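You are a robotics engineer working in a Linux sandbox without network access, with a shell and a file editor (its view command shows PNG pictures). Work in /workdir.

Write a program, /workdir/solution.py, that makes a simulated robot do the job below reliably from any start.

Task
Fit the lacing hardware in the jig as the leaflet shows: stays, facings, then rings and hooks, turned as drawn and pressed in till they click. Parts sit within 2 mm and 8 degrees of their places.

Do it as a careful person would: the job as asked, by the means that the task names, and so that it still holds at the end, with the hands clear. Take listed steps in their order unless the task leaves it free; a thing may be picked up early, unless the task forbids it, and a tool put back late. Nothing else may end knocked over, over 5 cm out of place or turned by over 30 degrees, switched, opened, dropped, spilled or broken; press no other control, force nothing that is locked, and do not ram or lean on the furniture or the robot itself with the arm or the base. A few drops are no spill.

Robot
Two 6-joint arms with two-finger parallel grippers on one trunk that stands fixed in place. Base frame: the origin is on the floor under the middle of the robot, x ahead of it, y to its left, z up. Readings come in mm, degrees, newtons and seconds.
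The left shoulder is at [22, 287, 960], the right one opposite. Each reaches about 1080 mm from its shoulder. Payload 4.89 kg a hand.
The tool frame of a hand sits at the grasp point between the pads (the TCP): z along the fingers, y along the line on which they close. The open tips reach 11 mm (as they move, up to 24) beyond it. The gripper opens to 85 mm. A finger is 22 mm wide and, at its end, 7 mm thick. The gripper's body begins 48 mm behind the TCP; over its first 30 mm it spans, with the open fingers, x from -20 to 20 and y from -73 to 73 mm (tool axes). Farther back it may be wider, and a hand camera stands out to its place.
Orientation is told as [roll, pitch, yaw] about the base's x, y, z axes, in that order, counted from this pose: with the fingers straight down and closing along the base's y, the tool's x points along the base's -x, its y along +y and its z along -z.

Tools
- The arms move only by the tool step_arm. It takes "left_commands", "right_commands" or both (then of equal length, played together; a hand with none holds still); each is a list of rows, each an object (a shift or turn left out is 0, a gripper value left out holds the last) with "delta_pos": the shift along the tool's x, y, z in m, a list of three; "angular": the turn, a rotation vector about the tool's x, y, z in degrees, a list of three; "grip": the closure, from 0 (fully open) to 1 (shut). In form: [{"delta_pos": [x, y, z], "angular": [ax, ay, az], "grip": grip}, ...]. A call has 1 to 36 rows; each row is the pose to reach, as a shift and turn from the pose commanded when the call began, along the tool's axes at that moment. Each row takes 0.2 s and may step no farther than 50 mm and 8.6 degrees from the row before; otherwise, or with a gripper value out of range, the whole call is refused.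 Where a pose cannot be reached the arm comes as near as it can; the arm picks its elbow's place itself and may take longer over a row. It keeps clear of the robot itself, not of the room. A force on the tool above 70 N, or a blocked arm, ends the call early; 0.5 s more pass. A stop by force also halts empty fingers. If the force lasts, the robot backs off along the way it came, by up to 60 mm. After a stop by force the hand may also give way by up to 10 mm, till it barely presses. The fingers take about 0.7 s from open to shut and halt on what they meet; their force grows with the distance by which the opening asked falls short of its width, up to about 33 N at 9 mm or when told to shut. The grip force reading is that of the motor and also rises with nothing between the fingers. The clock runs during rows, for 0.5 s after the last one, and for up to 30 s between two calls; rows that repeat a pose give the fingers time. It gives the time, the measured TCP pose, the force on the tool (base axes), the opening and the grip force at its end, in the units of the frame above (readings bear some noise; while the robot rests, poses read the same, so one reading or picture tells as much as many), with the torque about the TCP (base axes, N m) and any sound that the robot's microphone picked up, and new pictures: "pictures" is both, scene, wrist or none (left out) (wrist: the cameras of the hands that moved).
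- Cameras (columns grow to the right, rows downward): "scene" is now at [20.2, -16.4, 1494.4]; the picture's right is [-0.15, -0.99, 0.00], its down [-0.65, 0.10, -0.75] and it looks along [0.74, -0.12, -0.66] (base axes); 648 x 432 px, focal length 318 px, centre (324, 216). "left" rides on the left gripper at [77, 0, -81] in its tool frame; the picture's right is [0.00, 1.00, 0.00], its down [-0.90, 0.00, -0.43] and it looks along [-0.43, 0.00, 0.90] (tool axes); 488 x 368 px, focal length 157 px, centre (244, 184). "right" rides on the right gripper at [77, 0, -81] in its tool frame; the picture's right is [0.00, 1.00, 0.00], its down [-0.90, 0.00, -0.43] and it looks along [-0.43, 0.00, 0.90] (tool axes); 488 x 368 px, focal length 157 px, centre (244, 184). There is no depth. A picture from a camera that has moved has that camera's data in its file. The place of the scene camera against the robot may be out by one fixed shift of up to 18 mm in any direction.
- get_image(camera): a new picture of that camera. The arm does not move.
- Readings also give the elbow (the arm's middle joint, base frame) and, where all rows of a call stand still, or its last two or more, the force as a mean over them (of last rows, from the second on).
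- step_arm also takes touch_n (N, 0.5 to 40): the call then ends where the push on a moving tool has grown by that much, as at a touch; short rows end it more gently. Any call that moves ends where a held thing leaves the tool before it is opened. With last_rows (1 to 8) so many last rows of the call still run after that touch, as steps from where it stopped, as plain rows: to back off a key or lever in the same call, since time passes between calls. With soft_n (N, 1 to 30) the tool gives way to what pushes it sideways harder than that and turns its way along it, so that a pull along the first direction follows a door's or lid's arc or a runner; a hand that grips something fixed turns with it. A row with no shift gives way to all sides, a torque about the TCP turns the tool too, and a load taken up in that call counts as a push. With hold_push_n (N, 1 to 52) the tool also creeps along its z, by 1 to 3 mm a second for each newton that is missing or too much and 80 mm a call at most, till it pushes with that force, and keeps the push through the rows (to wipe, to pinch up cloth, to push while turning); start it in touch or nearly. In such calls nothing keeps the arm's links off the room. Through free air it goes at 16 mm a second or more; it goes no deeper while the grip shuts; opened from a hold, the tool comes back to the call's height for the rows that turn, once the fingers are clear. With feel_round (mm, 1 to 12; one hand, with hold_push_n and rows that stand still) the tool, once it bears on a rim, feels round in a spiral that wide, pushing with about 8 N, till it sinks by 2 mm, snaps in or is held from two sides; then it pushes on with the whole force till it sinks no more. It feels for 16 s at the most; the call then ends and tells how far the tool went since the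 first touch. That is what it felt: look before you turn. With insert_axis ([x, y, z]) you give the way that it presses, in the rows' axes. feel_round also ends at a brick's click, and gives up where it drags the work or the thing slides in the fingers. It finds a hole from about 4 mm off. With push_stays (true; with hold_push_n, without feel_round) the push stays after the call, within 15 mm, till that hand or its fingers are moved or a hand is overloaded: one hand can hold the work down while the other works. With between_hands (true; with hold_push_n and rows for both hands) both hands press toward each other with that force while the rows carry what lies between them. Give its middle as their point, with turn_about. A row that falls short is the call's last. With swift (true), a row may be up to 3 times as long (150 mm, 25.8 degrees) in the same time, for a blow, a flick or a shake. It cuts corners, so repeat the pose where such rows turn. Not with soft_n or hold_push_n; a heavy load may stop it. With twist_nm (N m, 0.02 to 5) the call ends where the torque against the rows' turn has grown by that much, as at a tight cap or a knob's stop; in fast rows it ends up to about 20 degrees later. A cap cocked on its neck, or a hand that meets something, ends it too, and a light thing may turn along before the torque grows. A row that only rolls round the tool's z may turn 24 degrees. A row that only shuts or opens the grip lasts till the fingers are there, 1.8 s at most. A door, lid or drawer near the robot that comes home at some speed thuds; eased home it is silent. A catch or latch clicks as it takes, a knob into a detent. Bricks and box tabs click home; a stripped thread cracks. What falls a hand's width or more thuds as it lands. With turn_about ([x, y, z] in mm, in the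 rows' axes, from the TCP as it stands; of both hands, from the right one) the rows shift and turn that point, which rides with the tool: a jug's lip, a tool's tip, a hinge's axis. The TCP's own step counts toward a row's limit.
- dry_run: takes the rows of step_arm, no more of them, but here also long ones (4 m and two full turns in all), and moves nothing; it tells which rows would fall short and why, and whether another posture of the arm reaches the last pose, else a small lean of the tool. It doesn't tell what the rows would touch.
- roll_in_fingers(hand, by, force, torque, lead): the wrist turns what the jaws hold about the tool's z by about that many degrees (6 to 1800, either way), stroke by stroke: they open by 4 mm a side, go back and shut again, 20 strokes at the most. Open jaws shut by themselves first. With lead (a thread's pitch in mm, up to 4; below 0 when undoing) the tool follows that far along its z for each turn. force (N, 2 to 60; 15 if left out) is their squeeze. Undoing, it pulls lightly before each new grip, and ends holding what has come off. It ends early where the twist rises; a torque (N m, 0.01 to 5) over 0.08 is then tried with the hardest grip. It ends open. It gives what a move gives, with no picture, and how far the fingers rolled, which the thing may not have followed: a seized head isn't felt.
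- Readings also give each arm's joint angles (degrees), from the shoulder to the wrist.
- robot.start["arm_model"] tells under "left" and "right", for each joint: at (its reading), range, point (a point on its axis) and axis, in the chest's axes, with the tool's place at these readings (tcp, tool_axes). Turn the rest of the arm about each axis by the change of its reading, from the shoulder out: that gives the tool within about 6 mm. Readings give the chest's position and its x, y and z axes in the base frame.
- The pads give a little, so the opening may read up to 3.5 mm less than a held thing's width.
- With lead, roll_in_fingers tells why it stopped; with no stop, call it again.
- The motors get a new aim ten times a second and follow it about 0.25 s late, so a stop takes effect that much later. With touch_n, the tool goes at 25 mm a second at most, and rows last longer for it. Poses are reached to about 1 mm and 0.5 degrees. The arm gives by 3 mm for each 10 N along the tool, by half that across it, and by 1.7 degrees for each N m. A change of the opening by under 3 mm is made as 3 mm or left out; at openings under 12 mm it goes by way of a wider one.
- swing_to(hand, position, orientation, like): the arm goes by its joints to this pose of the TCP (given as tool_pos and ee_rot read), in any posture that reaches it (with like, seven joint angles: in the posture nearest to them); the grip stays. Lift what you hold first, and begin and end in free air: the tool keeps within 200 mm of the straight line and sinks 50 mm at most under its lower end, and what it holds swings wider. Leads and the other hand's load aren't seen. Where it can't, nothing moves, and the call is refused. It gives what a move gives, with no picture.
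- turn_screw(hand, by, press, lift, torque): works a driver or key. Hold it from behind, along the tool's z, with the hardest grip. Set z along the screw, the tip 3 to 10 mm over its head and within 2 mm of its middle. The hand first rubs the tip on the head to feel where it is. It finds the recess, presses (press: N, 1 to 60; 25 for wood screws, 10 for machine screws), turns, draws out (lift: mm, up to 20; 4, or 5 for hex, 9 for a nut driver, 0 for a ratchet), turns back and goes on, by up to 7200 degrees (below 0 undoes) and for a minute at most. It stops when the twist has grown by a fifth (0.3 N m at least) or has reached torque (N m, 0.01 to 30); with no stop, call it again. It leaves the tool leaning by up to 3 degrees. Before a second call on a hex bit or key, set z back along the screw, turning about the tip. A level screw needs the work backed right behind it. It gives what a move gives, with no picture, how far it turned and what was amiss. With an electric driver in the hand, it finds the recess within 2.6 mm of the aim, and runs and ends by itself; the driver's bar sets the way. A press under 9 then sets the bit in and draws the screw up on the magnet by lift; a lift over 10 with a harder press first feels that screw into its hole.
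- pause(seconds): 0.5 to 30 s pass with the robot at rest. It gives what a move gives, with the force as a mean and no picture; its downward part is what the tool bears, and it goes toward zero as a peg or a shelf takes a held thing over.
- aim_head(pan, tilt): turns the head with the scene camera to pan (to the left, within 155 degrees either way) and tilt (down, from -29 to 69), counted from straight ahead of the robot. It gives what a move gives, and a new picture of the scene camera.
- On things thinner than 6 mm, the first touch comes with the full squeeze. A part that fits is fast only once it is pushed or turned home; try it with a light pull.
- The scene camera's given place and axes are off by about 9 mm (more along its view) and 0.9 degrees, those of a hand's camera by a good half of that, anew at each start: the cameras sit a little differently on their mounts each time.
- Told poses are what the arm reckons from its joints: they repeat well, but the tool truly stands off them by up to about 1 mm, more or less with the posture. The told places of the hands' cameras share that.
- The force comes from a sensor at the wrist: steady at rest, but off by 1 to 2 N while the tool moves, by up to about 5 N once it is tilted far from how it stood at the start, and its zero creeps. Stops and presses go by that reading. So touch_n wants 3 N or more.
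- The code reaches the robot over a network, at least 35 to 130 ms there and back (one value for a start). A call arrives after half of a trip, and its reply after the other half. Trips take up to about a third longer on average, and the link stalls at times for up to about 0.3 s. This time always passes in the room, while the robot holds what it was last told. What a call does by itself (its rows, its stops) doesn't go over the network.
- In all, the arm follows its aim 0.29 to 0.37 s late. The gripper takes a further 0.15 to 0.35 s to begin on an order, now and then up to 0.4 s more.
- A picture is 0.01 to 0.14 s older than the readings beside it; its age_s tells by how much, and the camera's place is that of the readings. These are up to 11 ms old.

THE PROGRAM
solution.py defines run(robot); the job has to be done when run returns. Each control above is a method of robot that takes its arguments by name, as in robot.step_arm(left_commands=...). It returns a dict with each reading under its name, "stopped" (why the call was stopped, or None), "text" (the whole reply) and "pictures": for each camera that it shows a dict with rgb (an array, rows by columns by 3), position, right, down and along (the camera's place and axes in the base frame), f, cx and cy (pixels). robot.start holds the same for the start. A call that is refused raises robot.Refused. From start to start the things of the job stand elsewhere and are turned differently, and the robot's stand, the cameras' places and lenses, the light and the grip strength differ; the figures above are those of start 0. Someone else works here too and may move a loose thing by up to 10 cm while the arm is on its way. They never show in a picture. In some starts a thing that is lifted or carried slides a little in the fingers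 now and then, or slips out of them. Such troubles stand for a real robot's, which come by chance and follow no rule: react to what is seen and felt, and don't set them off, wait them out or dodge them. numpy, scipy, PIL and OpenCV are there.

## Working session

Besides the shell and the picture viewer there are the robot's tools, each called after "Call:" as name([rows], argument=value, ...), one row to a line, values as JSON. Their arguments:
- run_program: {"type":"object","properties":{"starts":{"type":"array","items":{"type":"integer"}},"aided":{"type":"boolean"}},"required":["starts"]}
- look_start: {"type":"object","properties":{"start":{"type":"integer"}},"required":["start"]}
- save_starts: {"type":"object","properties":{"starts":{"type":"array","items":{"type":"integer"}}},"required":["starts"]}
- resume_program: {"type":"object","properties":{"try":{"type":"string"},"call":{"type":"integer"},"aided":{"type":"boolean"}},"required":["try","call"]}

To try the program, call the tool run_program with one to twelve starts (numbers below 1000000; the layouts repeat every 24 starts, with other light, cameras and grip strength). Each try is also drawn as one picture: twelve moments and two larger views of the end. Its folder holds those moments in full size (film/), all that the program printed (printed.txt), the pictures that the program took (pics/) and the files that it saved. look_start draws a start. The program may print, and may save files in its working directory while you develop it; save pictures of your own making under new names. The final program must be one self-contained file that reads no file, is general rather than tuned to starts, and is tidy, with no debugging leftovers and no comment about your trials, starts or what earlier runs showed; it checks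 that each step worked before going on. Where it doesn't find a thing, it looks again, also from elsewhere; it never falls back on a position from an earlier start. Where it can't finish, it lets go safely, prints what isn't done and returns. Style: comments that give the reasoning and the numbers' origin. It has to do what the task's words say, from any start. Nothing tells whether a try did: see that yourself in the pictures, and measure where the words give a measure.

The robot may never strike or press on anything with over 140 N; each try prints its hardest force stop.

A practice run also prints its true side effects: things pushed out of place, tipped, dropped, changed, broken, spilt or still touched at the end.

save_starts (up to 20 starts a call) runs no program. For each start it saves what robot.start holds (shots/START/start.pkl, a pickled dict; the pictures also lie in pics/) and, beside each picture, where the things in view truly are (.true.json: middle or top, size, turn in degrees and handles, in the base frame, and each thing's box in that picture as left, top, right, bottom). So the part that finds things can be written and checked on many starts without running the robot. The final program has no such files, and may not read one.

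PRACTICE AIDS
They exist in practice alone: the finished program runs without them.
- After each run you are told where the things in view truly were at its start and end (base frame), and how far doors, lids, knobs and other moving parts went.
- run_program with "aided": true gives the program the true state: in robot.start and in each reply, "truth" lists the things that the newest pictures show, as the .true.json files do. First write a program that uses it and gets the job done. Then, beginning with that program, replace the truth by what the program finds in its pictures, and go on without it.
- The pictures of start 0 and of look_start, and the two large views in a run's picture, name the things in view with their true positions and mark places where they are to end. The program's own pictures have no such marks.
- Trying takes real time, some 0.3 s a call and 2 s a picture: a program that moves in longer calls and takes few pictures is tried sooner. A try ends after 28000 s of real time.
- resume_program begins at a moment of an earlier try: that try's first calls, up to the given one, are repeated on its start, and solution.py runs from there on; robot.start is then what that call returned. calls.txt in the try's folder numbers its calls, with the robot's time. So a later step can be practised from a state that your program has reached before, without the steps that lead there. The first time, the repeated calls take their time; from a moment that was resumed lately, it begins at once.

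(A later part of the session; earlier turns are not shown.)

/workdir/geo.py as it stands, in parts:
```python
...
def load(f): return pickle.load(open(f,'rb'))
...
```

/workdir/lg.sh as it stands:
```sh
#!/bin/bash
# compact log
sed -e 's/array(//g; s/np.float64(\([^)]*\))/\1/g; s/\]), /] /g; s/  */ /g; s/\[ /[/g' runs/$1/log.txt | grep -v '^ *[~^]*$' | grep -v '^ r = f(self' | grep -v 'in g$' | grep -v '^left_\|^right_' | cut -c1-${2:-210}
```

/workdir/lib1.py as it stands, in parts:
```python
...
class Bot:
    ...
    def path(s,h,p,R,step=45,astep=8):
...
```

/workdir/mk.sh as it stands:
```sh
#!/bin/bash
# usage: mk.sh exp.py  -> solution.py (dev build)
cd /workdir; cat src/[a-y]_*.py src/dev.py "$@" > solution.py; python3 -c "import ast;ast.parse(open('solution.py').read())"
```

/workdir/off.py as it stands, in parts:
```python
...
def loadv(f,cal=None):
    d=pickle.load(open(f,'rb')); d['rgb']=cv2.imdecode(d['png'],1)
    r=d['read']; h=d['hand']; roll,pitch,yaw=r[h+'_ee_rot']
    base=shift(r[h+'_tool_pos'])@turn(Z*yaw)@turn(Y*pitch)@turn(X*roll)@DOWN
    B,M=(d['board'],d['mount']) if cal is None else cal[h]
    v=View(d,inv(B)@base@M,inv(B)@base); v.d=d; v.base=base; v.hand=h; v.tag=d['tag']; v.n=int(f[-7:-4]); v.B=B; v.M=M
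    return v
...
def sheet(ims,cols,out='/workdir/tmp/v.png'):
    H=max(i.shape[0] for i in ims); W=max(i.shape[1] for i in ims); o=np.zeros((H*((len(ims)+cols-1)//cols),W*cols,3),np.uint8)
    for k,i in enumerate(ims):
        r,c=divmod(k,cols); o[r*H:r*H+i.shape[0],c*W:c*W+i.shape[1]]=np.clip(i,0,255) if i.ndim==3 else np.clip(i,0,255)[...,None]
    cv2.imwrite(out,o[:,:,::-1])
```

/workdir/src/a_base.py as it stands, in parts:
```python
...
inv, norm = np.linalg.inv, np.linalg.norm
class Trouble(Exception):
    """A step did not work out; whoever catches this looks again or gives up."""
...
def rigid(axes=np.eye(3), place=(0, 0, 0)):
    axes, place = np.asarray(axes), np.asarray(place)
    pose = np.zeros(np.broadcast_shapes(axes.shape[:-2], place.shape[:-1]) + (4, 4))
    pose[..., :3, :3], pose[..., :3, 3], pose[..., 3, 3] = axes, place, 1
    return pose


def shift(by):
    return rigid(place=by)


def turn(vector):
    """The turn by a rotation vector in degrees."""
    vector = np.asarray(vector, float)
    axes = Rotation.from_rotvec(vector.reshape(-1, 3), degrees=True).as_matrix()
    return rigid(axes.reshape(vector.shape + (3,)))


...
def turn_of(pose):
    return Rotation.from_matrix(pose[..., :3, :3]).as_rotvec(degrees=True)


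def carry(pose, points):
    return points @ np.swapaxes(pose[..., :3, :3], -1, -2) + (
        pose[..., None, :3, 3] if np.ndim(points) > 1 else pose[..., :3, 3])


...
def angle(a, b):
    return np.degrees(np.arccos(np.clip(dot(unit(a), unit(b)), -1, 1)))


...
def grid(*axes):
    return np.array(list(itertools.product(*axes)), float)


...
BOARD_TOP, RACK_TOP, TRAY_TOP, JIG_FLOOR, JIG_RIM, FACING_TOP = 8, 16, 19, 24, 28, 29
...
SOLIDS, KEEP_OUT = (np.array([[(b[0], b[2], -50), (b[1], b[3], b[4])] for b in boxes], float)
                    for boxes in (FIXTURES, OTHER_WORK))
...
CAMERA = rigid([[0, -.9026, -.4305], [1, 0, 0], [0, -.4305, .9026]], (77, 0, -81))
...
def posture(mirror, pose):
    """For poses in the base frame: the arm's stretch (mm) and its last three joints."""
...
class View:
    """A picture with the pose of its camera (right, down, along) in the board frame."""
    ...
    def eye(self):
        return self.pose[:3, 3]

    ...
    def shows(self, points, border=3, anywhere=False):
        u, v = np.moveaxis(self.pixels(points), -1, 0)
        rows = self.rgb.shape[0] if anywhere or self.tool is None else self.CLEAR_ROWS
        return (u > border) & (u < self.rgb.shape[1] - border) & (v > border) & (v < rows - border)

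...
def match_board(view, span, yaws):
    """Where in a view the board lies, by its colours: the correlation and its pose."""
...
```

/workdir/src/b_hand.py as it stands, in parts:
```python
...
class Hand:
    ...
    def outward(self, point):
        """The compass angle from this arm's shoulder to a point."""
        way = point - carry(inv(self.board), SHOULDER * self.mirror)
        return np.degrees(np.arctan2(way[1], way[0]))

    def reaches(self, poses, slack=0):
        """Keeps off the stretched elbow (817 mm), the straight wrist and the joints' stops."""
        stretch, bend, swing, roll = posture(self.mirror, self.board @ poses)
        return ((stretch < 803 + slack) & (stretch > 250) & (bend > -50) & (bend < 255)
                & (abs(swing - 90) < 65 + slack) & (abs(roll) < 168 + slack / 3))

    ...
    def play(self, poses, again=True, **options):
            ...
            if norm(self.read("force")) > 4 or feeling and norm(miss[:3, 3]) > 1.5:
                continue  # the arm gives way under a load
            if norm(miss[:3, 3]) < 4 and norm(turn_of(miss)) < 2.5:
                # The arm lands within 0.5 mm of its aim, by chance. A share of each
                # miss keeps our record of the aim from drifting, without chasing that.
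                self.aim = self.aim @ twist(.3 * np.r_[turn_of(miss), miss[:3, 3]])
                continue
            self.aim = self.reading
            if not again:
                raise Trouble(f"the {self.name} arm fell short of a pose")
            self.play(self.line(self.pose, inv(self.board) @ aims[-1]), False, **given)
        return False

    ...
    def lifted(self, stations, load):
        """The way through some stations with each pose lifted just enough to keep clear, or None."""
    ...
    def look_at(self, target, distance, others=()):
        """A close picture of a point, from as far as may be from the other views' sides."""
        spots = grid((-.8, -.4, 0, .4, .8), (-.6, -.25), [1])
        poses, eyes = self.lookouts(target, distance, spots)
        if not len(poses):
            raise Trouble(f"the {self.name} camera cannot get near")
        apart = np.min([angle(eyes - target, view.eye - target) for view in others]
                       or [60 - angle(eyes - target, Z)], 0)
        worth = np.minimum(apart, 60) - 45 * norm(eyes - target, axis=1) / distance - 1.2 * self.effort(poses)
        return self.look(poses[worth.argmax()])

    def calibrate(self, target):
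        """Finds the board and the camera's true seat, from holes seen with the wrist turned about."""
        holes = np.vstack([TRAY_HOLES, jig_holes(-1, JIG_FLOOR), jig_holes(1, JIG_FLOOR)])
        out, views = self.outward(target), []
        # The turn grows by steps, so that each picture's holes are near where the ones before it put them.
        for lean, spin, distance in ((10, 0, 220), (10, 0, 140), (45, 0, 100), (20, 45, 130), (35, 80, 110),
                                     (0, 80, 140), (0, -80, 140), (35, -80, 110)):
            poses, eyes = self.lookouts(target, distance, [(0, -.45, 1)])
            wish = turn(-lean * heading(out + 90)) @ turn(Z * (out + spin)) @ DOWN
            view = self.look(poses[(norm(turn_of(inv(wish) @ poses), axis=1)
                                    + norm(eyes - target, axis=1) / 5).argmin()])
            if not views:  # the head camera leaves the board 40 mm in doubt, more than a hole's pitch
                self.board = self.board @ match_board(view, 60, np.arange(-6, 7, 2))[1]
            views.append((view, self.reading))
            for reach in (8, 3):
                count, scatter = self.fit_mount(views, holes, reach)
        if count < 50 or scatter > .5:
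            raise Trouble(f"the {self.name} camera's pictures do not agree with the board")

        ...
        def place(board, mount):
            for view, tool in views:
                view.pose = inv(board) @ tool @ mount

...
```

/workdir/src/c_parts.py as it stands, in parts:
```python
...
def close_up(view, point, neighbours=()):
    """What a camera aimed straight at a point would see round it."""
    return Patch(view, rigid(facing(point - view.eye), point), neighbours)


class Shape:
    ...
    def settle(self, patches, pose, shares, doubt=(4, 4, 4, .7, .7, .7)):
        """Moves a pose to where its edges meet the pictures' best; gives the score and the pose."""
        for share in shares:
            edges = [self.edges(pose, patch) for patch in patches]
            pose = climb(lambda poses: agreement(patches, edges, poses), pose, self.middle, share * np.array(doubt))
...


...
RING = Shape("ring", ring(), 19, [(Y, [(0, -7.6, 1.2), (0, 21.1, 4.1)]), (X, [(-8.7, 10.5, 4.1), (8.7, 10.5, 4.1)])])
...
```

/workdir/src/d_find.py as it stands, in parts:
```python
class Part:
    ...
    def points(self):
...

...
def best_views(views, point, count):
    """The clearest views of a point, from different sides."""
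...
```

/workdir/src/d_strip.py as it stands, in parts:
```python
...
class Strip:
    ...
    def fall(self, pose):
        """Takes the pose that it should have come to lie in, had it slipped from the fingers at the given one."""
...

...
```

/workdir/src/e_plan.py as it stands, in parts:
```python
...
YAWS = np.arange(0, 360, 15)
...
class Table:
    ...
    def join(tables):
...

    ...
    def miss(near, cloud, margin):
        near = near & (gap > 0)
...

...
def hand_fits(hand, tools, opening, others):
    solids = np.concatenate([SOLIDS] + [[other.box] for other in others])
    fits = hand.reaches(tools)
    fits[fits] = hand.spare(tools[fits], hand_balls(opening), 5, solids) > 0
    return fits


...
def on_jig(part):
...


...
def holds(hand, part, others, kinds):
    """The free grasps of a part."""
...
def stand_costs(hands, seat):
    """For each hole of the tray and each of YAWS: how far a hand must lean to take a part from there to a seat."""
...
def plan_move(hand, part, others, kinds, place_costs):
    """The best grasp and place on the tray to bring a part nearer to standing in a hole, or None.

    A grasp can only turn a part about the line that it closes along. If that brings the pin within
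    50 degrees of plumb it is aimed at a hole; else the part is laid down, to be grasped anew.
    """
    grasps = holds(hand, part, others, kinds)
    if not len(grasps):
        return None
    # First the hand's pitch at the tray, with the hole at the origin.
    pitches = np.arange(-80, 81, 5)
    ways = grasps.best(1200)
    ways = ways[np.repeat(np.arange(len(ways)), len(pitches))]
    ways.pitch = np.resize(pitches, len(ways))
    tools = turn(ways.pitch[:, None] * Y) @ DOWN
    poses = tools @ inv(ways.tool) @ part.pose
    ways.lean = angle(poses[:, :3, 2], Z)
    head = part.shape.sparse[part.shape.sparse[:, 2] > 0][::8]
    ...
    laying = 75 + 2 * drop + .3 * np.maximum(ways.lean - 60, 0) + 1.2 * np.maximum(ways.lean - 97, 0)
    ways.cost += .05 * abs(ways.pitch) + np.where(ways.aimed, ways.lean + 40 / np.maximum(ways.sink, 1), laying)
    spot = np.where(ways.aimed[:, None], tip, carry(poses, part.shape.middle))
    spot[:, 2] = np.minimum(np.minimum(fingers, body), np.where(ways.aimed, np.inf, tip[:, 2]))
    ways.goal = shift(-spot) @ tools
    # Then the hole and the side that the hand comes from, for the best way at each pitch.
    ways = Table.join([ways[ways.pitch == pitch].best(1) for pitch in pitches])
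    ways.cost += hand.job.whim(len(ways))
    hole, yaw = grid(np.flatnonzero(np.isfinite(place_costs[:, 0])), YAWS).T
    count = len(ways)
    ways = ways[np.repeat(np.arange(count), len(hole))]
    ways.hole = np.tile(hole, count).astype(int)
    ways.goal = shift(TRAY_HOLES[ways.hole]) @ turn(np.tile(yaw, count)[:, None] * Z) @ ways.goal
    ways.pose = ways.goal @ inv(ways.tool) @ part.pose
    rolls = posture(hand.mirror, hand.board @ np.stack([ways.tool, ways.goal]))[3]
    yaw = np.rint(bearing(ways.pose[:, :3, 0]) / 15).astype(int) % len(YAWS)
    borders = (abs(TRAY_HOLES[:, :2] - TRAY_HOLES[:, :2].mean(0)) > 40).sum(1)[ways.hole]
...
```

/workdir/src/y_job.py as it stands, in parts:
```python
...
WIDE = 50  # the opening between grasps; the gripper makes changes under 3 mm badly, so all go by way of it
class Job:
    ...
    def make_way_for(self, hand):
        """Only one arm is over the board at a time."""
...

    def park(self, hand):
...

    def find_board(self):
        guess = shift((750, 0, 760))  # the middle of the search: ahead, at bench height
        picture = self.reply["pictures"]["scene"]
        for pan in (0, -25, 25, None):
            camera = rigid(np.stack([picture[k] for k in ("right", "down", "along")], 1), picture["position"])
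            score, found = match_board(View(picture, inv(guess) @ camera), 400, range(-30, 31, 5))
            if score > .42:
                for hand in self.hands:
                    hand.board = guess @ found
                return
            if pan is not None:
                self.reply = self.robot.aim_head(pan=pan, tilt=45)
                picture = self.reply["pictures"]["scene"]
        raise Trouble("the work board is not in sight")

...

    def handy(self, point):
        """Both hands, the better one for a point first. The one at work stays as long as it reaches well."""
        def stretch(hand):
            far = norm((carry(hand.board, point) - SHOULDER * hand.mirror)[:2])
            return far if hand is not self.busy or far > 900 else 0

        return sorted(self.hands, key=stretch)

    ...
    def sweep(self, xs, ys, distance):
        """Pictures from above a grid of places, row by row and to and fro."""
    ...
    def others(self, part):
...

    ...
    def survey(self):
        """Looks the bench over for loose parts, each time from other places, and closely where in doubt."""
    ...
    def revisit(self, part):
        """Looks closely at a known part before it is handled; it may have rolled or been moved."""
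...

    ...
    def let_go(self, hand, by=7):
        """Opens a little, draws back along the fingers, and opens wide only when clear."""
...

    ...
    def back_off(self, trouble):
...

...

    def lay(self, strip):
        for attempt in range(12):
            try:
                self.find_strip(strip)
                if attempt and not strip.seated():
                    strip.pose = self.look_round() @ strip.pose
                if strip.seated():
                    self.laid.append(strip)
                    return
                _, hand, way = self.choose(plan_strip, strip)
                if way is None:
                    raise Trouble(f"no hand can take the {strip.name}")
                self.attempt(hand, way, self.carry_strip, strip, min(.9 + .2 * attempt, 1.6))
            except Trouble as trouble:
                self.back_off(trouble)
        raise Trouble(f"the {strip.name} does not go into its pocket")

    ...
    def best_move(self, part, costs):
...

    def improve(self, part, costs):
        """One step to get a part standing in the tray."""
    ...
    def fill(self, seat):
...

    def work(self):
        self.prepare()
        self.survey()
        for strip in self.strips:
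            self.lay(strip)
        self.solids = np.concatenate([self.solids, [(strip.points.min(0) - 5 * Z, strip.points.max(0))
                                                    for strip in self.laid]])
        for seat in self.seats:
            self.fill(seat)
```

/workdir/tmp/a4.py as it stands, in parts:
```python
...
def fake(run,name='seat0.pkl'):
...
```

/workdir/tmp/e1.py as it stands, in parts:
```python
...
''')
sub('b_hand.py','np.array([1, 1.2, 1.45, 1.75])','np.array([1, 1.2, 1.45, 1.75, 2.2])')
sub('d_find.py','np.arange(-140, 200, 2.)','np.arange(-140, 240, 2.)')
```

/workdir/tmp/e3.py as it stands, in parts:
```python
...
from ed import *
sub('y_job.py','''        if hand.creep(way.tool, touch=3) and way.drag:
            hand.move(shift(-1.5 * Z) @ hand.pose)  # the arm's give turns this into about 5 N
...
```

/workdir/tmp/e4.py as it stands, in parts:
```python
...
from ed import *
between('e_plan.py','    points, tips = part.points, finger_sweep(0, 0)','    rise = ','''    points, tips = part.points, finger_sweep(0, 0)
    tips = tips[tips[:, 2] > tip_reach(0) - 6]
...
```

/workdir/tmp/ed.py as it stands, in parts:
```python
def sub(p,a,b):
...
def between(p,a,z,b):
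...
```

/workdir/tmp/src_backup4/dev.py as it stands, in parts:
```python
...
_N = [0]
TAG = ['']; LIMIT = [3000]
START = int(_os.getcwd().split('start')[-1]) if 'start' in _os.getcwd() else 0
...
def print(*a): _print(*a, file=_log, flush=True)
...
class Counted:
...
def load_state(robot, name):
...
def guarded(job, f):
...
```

View /workdir/tmp/v.png

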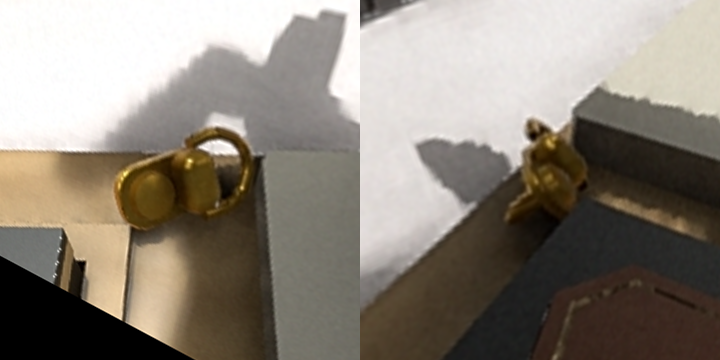

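```bash
cd /workdir; cat > tmp/c1.py <<'E'
import sys; sys.path.insert(0,'tmp')
from a4 import *
for s in (0,1,3,4,6,9):
    run=f'019_start{s}'; job=fake(run); F=sorted(glob.glob(f'runs/{run}/v[0-9]*.pkl'))
    for name,V in (('full',[loadv(f) for f in F[-2:]]),):
        out=[]
        for seat in job.seats:
            P=[close_up(v,seat.middle,[o for o in job.seats if o is not seat]) for v in V if v.shows(seat.middle,15)]
            if not P: out.append('-'); continue
            sc,pose=seat.shape.settle(P,seat.pose,[1,.5],(0,0,4,.7,.7,.3)); d=inv(seat.pose)@pose
            out.append(f'{len(P)}:{sc:.0f}/{turn_of(d)[2]:.0f}/{norm(d[:3,3]):.1f}')
        print(s,name,' '.join(out))
    V=[v for v in (loadv(f) for f in F[44:62]) if v.shows(np.array([[31,0,29.],[-31,0,29]])).all() and v.eye[1]<150][-4:]
    out=[]
    for seat in job.seats:
        P=[close_up(v,seat.middle,[]) for v in V[-2:] if v.shows(seat.middle,15)]
        if not P: out.append('-'); continue
        sc,pose=seat.shape.settle(P,seat.pose,[1,.5],(0,0,4,.7,.7,.3)); out.append(f'{sc:.0f}')
    print('   empty',' '.join(out))
V=[loadv(f) for s in (0,4) for f in sorted(glob.glob(f'runs/019_start{s}/v[0-9]*.pkl'))[-2:]]
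sheet([v.rgb for v in V],2)
E
PYTHONPATH=$PYTHONPATH:. python3 tmp/c1.py
```

```text
0 full 1:30/1/1.6 1:30/1/0.6 1:25/1/1.7 1:28/-0/0.1 1:22/-1/1.9 1:25/-4/0.9 1:25/0/1.3 2:26/0/0.4 2:25/1/0.8 1:28/-1/0.6 1:24/-2/2.0 1:23/1/0.7 1:23/2/1.6 1:22/-2/0.7 1:27/1/1.0 1:23/-1/0.5
   empty 4 - 3 - 3 7 1 5 4 7 3 4 3 4 6 8
1 full 2:28/-0/1.0 1:27/2/0.8 2:28/0/1.2 2:25/1/0.9 2:29/-1/1.3 2:27/1/0.7 2:29/-1/1.3 2:26/0/0.9 2:28/-1/0.2 2:29/0/0.3 2:25/-1/0.9 2:22/1/1.1 1:24/1/1.0 2:20/1/0.9 1:28/1/0.7 2:18/2/0.7
   empty - - - - - - 4 2 1 3 3 4 4 3 7 2
3 full 1:30/0/2.7 1:32/0/0.5 1:28/0/2.3 1:31/-0/0.6 1:24/-1/2.0 1:27/-3/0.5 1:27/-1/2.1 2:27/-1/0.7 2:26/-0/0.9 1:30/-0/0.4 1:25/1/1.4 1:25/1/1.2 1:24/-1/1.2 1:23/-1/0.6 1:27/1/1.1 1:23/-2/0.4
   empty 14 1 8 3 6 2 4 2 6 6 5 5 3 5 - 4
4 full 1:31/-1/0.6 1:31/-0/1.1 1:27/1/0.5 1:28/-2/1.1 1:23/-0/0.9 1:25/-4/0.8 1:28/-3/1.0 2:25/-1/1.0 2:26/0/0.2 1:28/-0/0.3 1:25/1/0.7 1:24/-2/1.3 1:24/1/0.7 1:21/-1/0.3 1:26/-0/0.5 1:24/0/0.1
   empty 3 - 1 - 2 - 3 2 3 3 3 3 3 3 3 9
6 full 1:29/-2/1.5 1:31/1/1.1 1:27/2/1.7 1:30/-2/1.0 1:28/-3/1.6 1:30/-4/1.3 1:29/-3/1.4 1:26/-2/1.1 1:29/-0/0.7 1:32/-1/0.9 1:25/-2/1.0 1:25/1/1.0 1:26/1/0.8 1:24/-2/0.8 1:28/-0/0.4 1:23/-2/0.7
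   empty -0 - 5 2 1 0 3 6 4 10 6 5 3 6 4 -
9 full 1:28/1/2.3 1:31/-0/0.9 1:24/-0/1.6 1:27/1/0.9 1:23/0/1.3 1:23/-1/1.1 2:25/-0/1.7 1:22/1/0.7 1:20/2/1.4 2:22/0/0.6 1:20/-1/2.2 1:23/0/1.0 1:19/-2/2.6 1:18/-4/1.1 1:20/5/2.5 1:19/-2/0.5
   empty 14 0 -2 5 6 2 3 2 4 3 1 4 1 4 - 4
```

View /workdir/tmp/v.png

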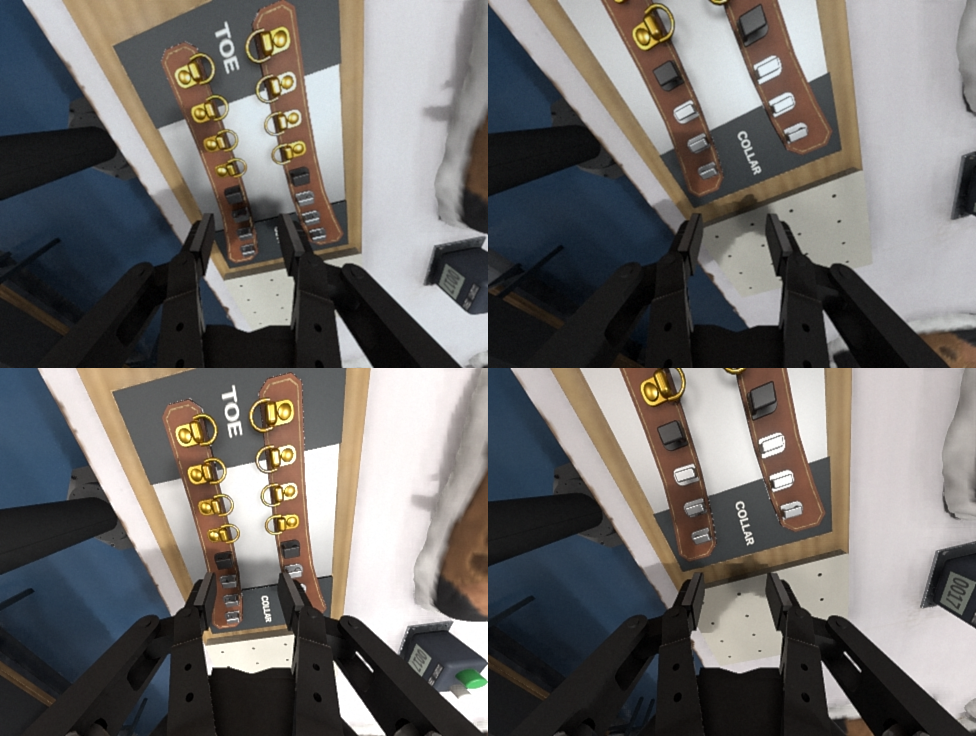

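```bash
cd /workdir; ./lg.sh 019_start3 260 | sed -n '/^\[952/,/^\[1017/p'; grep -n "" runs/019_start3/calls.txt | awk -F'[: ]' '$3>950 && $3<1000' | cut -c1-200; ./lg.sh 019_start6 260 | sed -n '/^\[1886/,/^\[1914/p'
```

```text
[952 v101 c283] inspect [83.5 -324. 9. ] -> rin [83.4 -324.2 9.5] yaw 46 t159 (2, 37.73) [('bra', [83.4, -324.8, 9.3] 45.0, 157)]
[952 v101 c283] DO shift_part right pick 2 width 17.4 kind 1 cost 105.7 opening 25.4 pitch 65 lean 93.8 sink -6.8 aimed 0 hole 9
[969 v101 c288] took 17.1 at [-0.1 -0.3 -0.1]
[979 v101 c290] hover rin [18. -201. 42.] yaw -120 t94 [('bra', [18.3, -200.9, 42.3] -117.0, 96)]
[982 v101 c291] let go [26.3 -205.6 50.3] F [-3.1, -2.3, -0.1] w 17.1 the force on the tool ch 
MISS right [41.4 -215.9 193.7] [89.7 -182.8 69. ] [18.9 -78.3 -43.2] [551. 150.7 86.4 -11.1] [-7.5, 76.3, 0.0, 1.1, 14.7, 69.4, 10.0]
[997 v104 c297] inspect [18. -201. 33.2] -> None (3, 0) []
[1017 v110 c303] ROUND [0. 0. 0. 0. 0. 0.] 16 rin [-107.6 -172.3 6.5] yaw -20 t59
283:283 951.8 s step_arm
284:284 961.0 s step_arm
285:285 962.5 s step_arm
286:286 966.4 s step_arm
287:287 967.7 s step_arm
288:288 969.0 s step_arm
289:289 977.1 s step_arm
290:290 979.0 s step_arm
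291:291 981.9 s step_arm
292:292 983.2 s step_arm
293:293 984.7 s step_arm
294:294 986.3 s step_arm
295:295 989.8 s step_arm
296:296 992.6 s step_arm
297:297 996.6 s step_arm
[1886 v171 c599] inspect [-68.2 -199.8 21.7] -> sil [-57.6 -200.2 25.2] yaw -164 t111 (3, 20.0) [('sil', [-56.5, -200.6, 25.6] -165.0, 108)]
[1886 v171 c599] DO shift_part right pick 38 width 16.8 kind 0 cost 97.2 opening 24.8 pitch -10 lean 63.3 sink -0.6 aimed 0 hole 10
trying again: the right arm finds no clear way
[1886 v171 c599] let go [-129.8 -173.8 56.4] F [-0.2, -0.9, 0.1] w 50.1 
[1908 v177 c607] ROUND [0. 0. 0. 0. 0. 0.] 16 sil [-57.6 -200.2 25.2] yaw -164 t111
[1914 v179 c609] inspect [-57.6 -200.2 25.2] -> sil [-57.3 -200.7 25.2] yaw -180 t112 (2, 18.05) [('sil', [-56.5, -200.6, 25.6] -165.0, 108)]
```

```bash
cd /workdir; cat > tmp/c2.py <<'E'
import sys; sys.path.insert(0,'tmp')
from a4 import *
job=fake('019_start3','seat4.pkl'); h=job.right
a,b=[loadv(f'runs/019_start3/v{n}.pkl') for n in (102,103)]
print(a.d['read']['right_joint angles'],b.d['read']['right_joint angles'])
h.aim=a.base; h.opening=50
P=h.lifted([b.tool],None)
print(np.c_[P[:,:3,3],np.array(posture(h.mirror,h.board@P)).T].round(0))
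print(pickle.load(open('shots/3/start.pkl','rb'))['arm_model']['right'])
E
PYTHONPATH=$PYTHONPATH:. python3 tmp/c2.py | cut -c1-1500
```

```text
[1.5, 37.8, 0.0, 95.2, 150.4, 86.5, -11.1] [1.1, 42.7, 0.0, 111.9, 203.9, 80.8, -7.6]
[[  89. -183.   68.  552.  150.   86.  -11.]
 [  87. -179.   70.  527.  161.   85.  -10.]
 [  85. -175.   72.  504.  171.   84.  -10.]
 [  82. -171.   75.  484.  182.   83.   -9.]
 [  80. -167.   77.  469.  193.   82.   -8.]
 [  78. -164.   79.  459.  204.   81.   -8.]]
{'at': [-10.21, -1.37, 0.0, 95.34, 94.04, 90.14, -10.21], 'range': [[-170.0, 170.0], [-95.0, 112.0], [0.0, 0.0], [2.0, 164.0], [-66.0, 273.0], [-170.0, 170.0], [-175.0, 175.0]], 'point': [[60.0, -420.0, 0.0], [84.5, -284.2, 0.0], [84.5, -284.2, 0.0], [51.2, -411.3, 424.9], [436.1, -480.6, 397.8], [458.6, -355.6, 397.8], [557.1, -373.6, 297.9]], 'axis': [[0.0, 0.0, 1.0], [0.1772, 0.9842, 0.0], [0.0, 0.0, 0.0], [0.1772, 0.9842, 0.0], [-0.1772, -0.9842, 0.0], [-0.9842, 0.1772, -0.0012], [0.0008, -0.0026, -1.0]], 'slides': [False, False, False, False, False, False, False], 'tcp': [557.2, -374.0, 155.8], 'tool_axes': [[-1.0, -0.0001, -0.0008], [-0.0001, 1.0, -0.0026], [0.0008, -0.0026, -1.0]]}
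```

```bash
cd /workdir; cat > tmp/e5.py <<'E'
import sys; sys.path.insert(0,'/workdir/tmp')
from ed import *
sub('e_plan.py','''    solids = np.concatenate([SOLIDS] + [[other.box] for other in others])
    fits = hand.reaches(tools)
''','''    """Whether the arm reaches some poses and the way in and out, and has room there for all but the fingers."""
    solids = np.concatenate([SOLIDS] + [[other.box] for other in others])
    fits = hand.reaches(tools) & hand.reaches(shift(10 * Z) @ tools @ shift(-22 * Z), 6)
''')
sub('e_plan.py','''    grasps = holds(hand, part, others, kinds)
    if not len(grasps):
        return None
    # First''','''    grasps, free = holds(hand, part, others, kinds), np.flatnonzero(np.isfinite(place_costs[:, 0]))
    if not len(grasps) or not len(free):
        return None
    # First''')
sub('e_plan.py','grid(np.flatnonzero(np.isfinite(place_costs[:, 0])), YAWS)','grid(free, YAWS)')
sub('b_hand.py','''            if not again:
''','''            if not again or norm(miss[:3, 3]) > 25:  # from farther off, the straight way may not be clear
''')
sub('b_hand.py','''        out, views = self.outward(target), []
''','''        out, views, self.mount = self.outward(target), [], CAMERA
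''')
sub('b_hand.py','''            wish = turn(-lean''','''            if not len(poses):
                raise Trouble(f"the {self.name} camera cannot get above the board")
            wish = turn(-lean''')
between('y_job.py','    def find_board','    def handy','''    def find_board(self, pan):
        """Finds the board roughly, with the head camera."""
        self.reply = self.reply if pan is None else self.robot.aim_head(pan=pan, tilt=45)
        picture = self.reply["pictures"]["scene"]
        camera = rigid(np.stack([picture[k] for k in ("right", "down", "along")], 1), picture["position"])
        guess = shift((750, 0, 760))  # the middle of the search: ahead, at bench height
        score, found = match_board(View(picture, inv(guess) @ camera), 400, range(-30, 31, 5))
        if score < .42:
            raise Trouble("the work board is not in sight")
        for hand in self.hands:
            hand.board = guess @ found

    def prepare(self):
        """Lets each hand find the board exactly; if that fails, all begins anew with the head turned."""
        for pan in (None, 0, -25, 25):
            try:
                self.find_board(pan)
                self.park(self.left)
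                self.right.calibrate(np.array([0, -150, TRAY_TOP + 5]))
                self.left.board = self.right.board
                self.left.calibrate(np.array([0, 0, JIG_FLOOR + 2]))
                self.left.opening = self.right.opening = WIDE
                return
            except Trouble as trouble:
                self.back_off(trouble)
                self.leave()
        raise Trouble("the work board is not to be found")

''')
sub('y_job.py','''    def find_board(self, pan)''','''    def leave(self):
        """Takes the arm that is at work out of the way."""
        for _ in range(3):
            try:
                self.make_way_for(None)
            except Trouble as trouble:
                self.back_off(trouble)

    def find_board(self, pan)''')
sub('y_job.py','''    def lay(self, strip):
        for attempt in range(12):
            try:
''','''    def clear_jig(self):
        """Takes stray parts off the jig, where they would get under a strip."""
        for self.steps in range(12):
            stray = next(filter(on_jig, self.loose), None)
            if stray and (stray := self.revisit(stray)) and on_jig(stray):
                self.improve(stray, stand_costs(self.hands, self.seats[0].pose))

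    def lay(self, strip):
        for attempt in range(12):
            try:
                self.clear_jig()
''')
between('y_job.py','    def work(self)',None,'''    def check(self):
        """A last look at the jig: each part must show within the task's 2 mm and 8 degrees of its place."""
        views = self.sweep((-25, 25), (70, 0, -70), 110)
        for seat in list(self.fitted):
            patches = [close_up(view, seat.middle, self.others(seat)) for view in best_views(views, seat.middle, 3)]
            score, pose = seat.shape.settle(patches, seat.pose, [1, .5], (0, 0, 4, .7, .7, 0)) if patches else (0, 0)
            if score < seat.shape.sure or norm((pose - seat.pose)[:3, 3]) > 2 or angle(pose[:3, 0], seat.pose[:3, 0]) > 8:
                print(f"In doubt: the {seat.shape.name} at {seat.pose[:2, 3].round()} clicked, but does not look right.")

    def work(self):
        self.prepare()
        self.survey()
        for strip in self.strips:
            self.lay(strip)
        self.solids = np.concatenate([self.solids, [(strip.points.min(0) - 5 * Z, strip.points.max(0))
                                                    for strip in self.laid]])
        for seat in self.seats:
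            self.fill(seat)
        self.check()
''')
E
python3 tmp/e5.py; cat > src/z_run.py <<'E'


def run(robot):
    job = Job(robot)
    try:
        job.work()
    except Trouble as trouble:
        print(f"Cannot go on: {trouble}.")
    job.leave()
    missing = [strip.name for strip in job.strips if strip not in job.laid]
    missing += [seat.shape.name for seat in job.seats if seat not in job.fitted]
    print(f"Not fitted: {', '.join(missing)}." if missing else "The strips are in, and all rings and hooks have clicked.")
E
cat > exp3.py <<'E'
def run(robot):
    job = load_state(robot, '/workdir/runs/019_start8/cal.pkl')
    def work():
        h = job.busy = job.left
        for k in job.hands: k.aim = k.reading
        for s in job.strips[:2]: s.pose = s.seat
        job.laid = job.strips[:2]
        s = job.strips[2]
        s.fall(shift((0, 0, 4)) @ s.seat)
        job.let_go(h)
        job.lay(s)
        job.survey()
        # put a hook on the far stay
        part = job.revisit([p for p in job.loose if p.shape is not RING][0])
        c, hand, way = job.best_move(part, stand_costs(job.hands, job.seats[0].pose))
        way.goal = shift(np.array([35, 0, 34]) - carry(way.pose, part.shape.middle)) @ way.goal
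        way.pose = way.goal @ inv(way.tool) @ part.pose
        job.attempt(hand, way, job.shift_part, part)
        job.survey()
        job.lay(job.strips[3])
        job.leave()
    guarded(job, work)
E
./mk.sh exp3.py
```

```text
(no output)
```

Call:
resume_program(try="019_start8", call=87, aided=true)

```text
start 8: the program ran to its end; ended at 690 s after 105 calls; force stops 0; side effects: none; picture: runs/025_start8/film.png
truly, at the start (base frame, mm): white backing stay middle [798.0, 321.0, 777.0], turned -90.0 degrees; leather facing middle [749.0, 321.0, 777.0], turned -90.0 degrees; white backing stay middle [866.0, 321.0, 777.0], turned 90.0 degrees; leather facing middle [915.0, 321.0, 777.0], turned 90.0 degrees; brass lace ring middle [771.0, -59.0, 773.0], turned -114.0 degrees; brass lace ring middle [767.0, -121.0, 778.0], turned -90.0 degrees; brass lace ring middle [719.0, -181.0, 765.0], turned -22.0 degrees; brass lace ring middle [759.0, -229.0, 768.0], turned 10.0 degrees; brass lace ring middle [717.0, -67.0, 765.0], turned 82.0 degrees; brass lace ring middle [863.0, -227.0, 768.0], turned 0.0 degrees; brass lace ring middle [812.0, -157.0, 778.0], turned -90.0 degrees; silver speed hook middle [727.0, -138.0, 767.0], turned 167.0 degrees; silver speed hook middle [818.0, -283.0, 766.0], turned -84.0 degrees; silver speed hook middle [850.0, -157.0, 779.0], turned -90.0 degrees; setting jig middle [832.0, 80.0, 778.0], turned -90.0 degrees; hardware kit board middle [832.0, 105.0, 769.0], turned -90.0 degrees
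truly, at the end (base frame, mm): white backing stay middle [789.0, 79.0, 785.0], turned -90.0 degrees; leather facing middle [790.0, 78.0, 788.0], turned -90.0 degrees; white backing stay middle [875.0, 79.0, 785.0], turned 90.0 degrees; leather facing middle [874.0, 78.0, 788.0], turned 90.0 degrees; brass lace ring middle [719.0, -181.0, 765.0], turned -22.0 degrees; brass lace ring middle [759.0, -229.0, 768.0], turned 10.0 degrees; silver speed hook middle [939.0, 210.0, 770.0], turned 75.0 degrees; black locking hook middle [947.0, -57.0, 768.0], turned 8.0 degrees
truly, parts that move: count key slides from 0 (shut) to 6 (open) mm: -0 at the start, -0 to -0 on the way, -0 at the end; boot tongue turns from 0 (shut) to 75 (open) degrees: -0 at the start, -0 to -0 on the way, -0 at the end; detector switch slides from 0 (shut) to 16 (open) mm: 0 at the start, 0 to 0 on the way, 0 at the end
END fitted 0 laid 4 sim 690 real 402 cpu 92 mem 275
```

```bash
cd /workdir; ./lg.sh 025_start8 190
```

```text
[302 v0 c0] let go [-32.4 43.7 55. ] F [-0.6, 0.2, 0.6] w 0.0 the held thing left the {'arm_model': {'left': {'at': [2.98, 10.81, 0.0, 97.14, 107.98, 89.98, 2.93], 'range': [[-170.0, 170.0],
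[313 v2 c4] strip near facing [0.1 0.5 -0.8] [3. -6.1 0.8 0.8 -6. 0.7] [(-91.0, 0)]
[313 v2 c4] DO carry_strip left pick 0 width 27.6 opening 37.5 cost 4.3
[327 v2 c9] took 27.4 at [0.1 0. 0. ]
[328 v3 c10] held [-0.2 0. -0.2 0. 0. 0.3]
[332 v4 c13] held [-0. 0. 0.1 -0.1 0. -0.1]
[341 v4 c15] let go [-32.7 43.5 49.3] F [-0.9, -0.5, -0.4] w 27.4 
[351 v6 c19] strip near facing [0.1 1.6 0.3] [-0.2 -0.6 0.2 0.6 -0.6 0.2] [(-90.0, 0)]
[459 v29 c43] inspect [-72. -200. 25.] -> rin [-65.8 -200.9 18.2] yaw -91 t0 HOLE (3, 1.92) [('bra', [-65.4, -200.3, 18.1] -90.0, 0)]
[459 v29 c43] SURVEY 16 rin [-20.4 -237. 18.2] yaw -90 t0 HOLE; rin [117. -284.3 4.6] yaw -103 t61; rin [30.7 -307.5 6.8] yaw -1 t7; bla [115.4 -136.7 8.3] yaw 7 t91; sil [40.1 -132.5 14.1] 
[468 v31 c45] inspect [115.4 -136.7 8.3] -> bla [115. -137.1 9.1] yaw 8 t90 (2, 1.18) []
[468 v31 c45] DO shift_part right pick 15 width 20.6 kind 2 cost 143.6 opening 28.6 pitch -5 lean 87 sink -7.2 aimed 0 hole 9
[483 v31 c50] took 21.6 at [0.1 -0. -0.3]
trying again: the right arm finds no clear way
[488 v31 c52] let go [114.4 -136.6 27. ] F [0.0, -1.0, 0.7] w 21.6 
[594 v59 c85] SURVEY 16 rin [-65.7 -201. 18.2] yaw -89 t0 HOLE; rin [-20.8 -237. 18.2] yaw -90 t0 HOLE; rin [30.2 -307.9 6.3] yaw -1 t13; rin [-113.5 -260.4 4.7] yaw -16 t61; rin [-115.1 -14
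[633 v61 c88] strip far facing [0. 0. 0.] [40.8 242.2 -10. 40.8 242.2 -10. ] [(90.0, 0)]
[633 v61 c88] DO carry_strip left pick 0 width 27.6 opening 37.5 cost 4.3
[657 v61 c94] took 27.4 at [-0.1 -0.3 -0.1]
[658 v62 c95] held [-0.5 0.1 -0.3 -0.1 -0. -0.4]
[666 v63 c98] held [1.1 -0.1 0.1 0.1 -2.7 -1.1]
[675 v63 c100] let go [32.2 46.6 50.2] F [-1.1, -0.1, -0.1] w 27.4 
[683 v65 c104] strip far facing [0.2 -3.1 -0. ] [0.4 -0.1 0.3 0.3 -0.1 0.2] [(90.0, 0)]
END fitted 0 laid 4 sim 690 real 402 cpu 92 mem 275
```

```bash
cd /workdir; sed -i 's/LIMIT = \[3000\]/LIMIT = [4200]/' src/dev.py; cat > exp1.py <<'E'
def run(robot):
    job = Job(Counted(robot))
    if START == 27:
        lay = job.lay
        def stray_lay(strip):
            if not job.laid:
                for ring, at in ((True, (30, 10, 36)), (False, (-30, -75, 36))):
                    part = job.revisit([p for p in job.loose if (p.shape is RING) == ring and not on_jig(p)][0])
                    c, hand, way = job.best_move(part, stand_costs(job.hands, job.seats[0].pose))
                    way.goal = shift(np.array(at) - carry(way.pose, part.shape.middle)) @ way.goal
                    way.pose = way.goal @ inv(way.tool) @ part.pose
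                    job.attempt(hand, way, job.shift_part, part)
                job.survey()
            lay(strip)
        job.lay = stray_lay
        global save_state
        save_state = lambda *a: None
    def work():
        job.work()
        job.leave()
    guarded(job, work)
E
./mk.sh exp1.py; rm -rf tmp/src_backup5; cp -r src tmp/src_backup5; df -h /workdir | tail -1
```

```text
/dev/vda        252G  3.7G   78G   5% /
```

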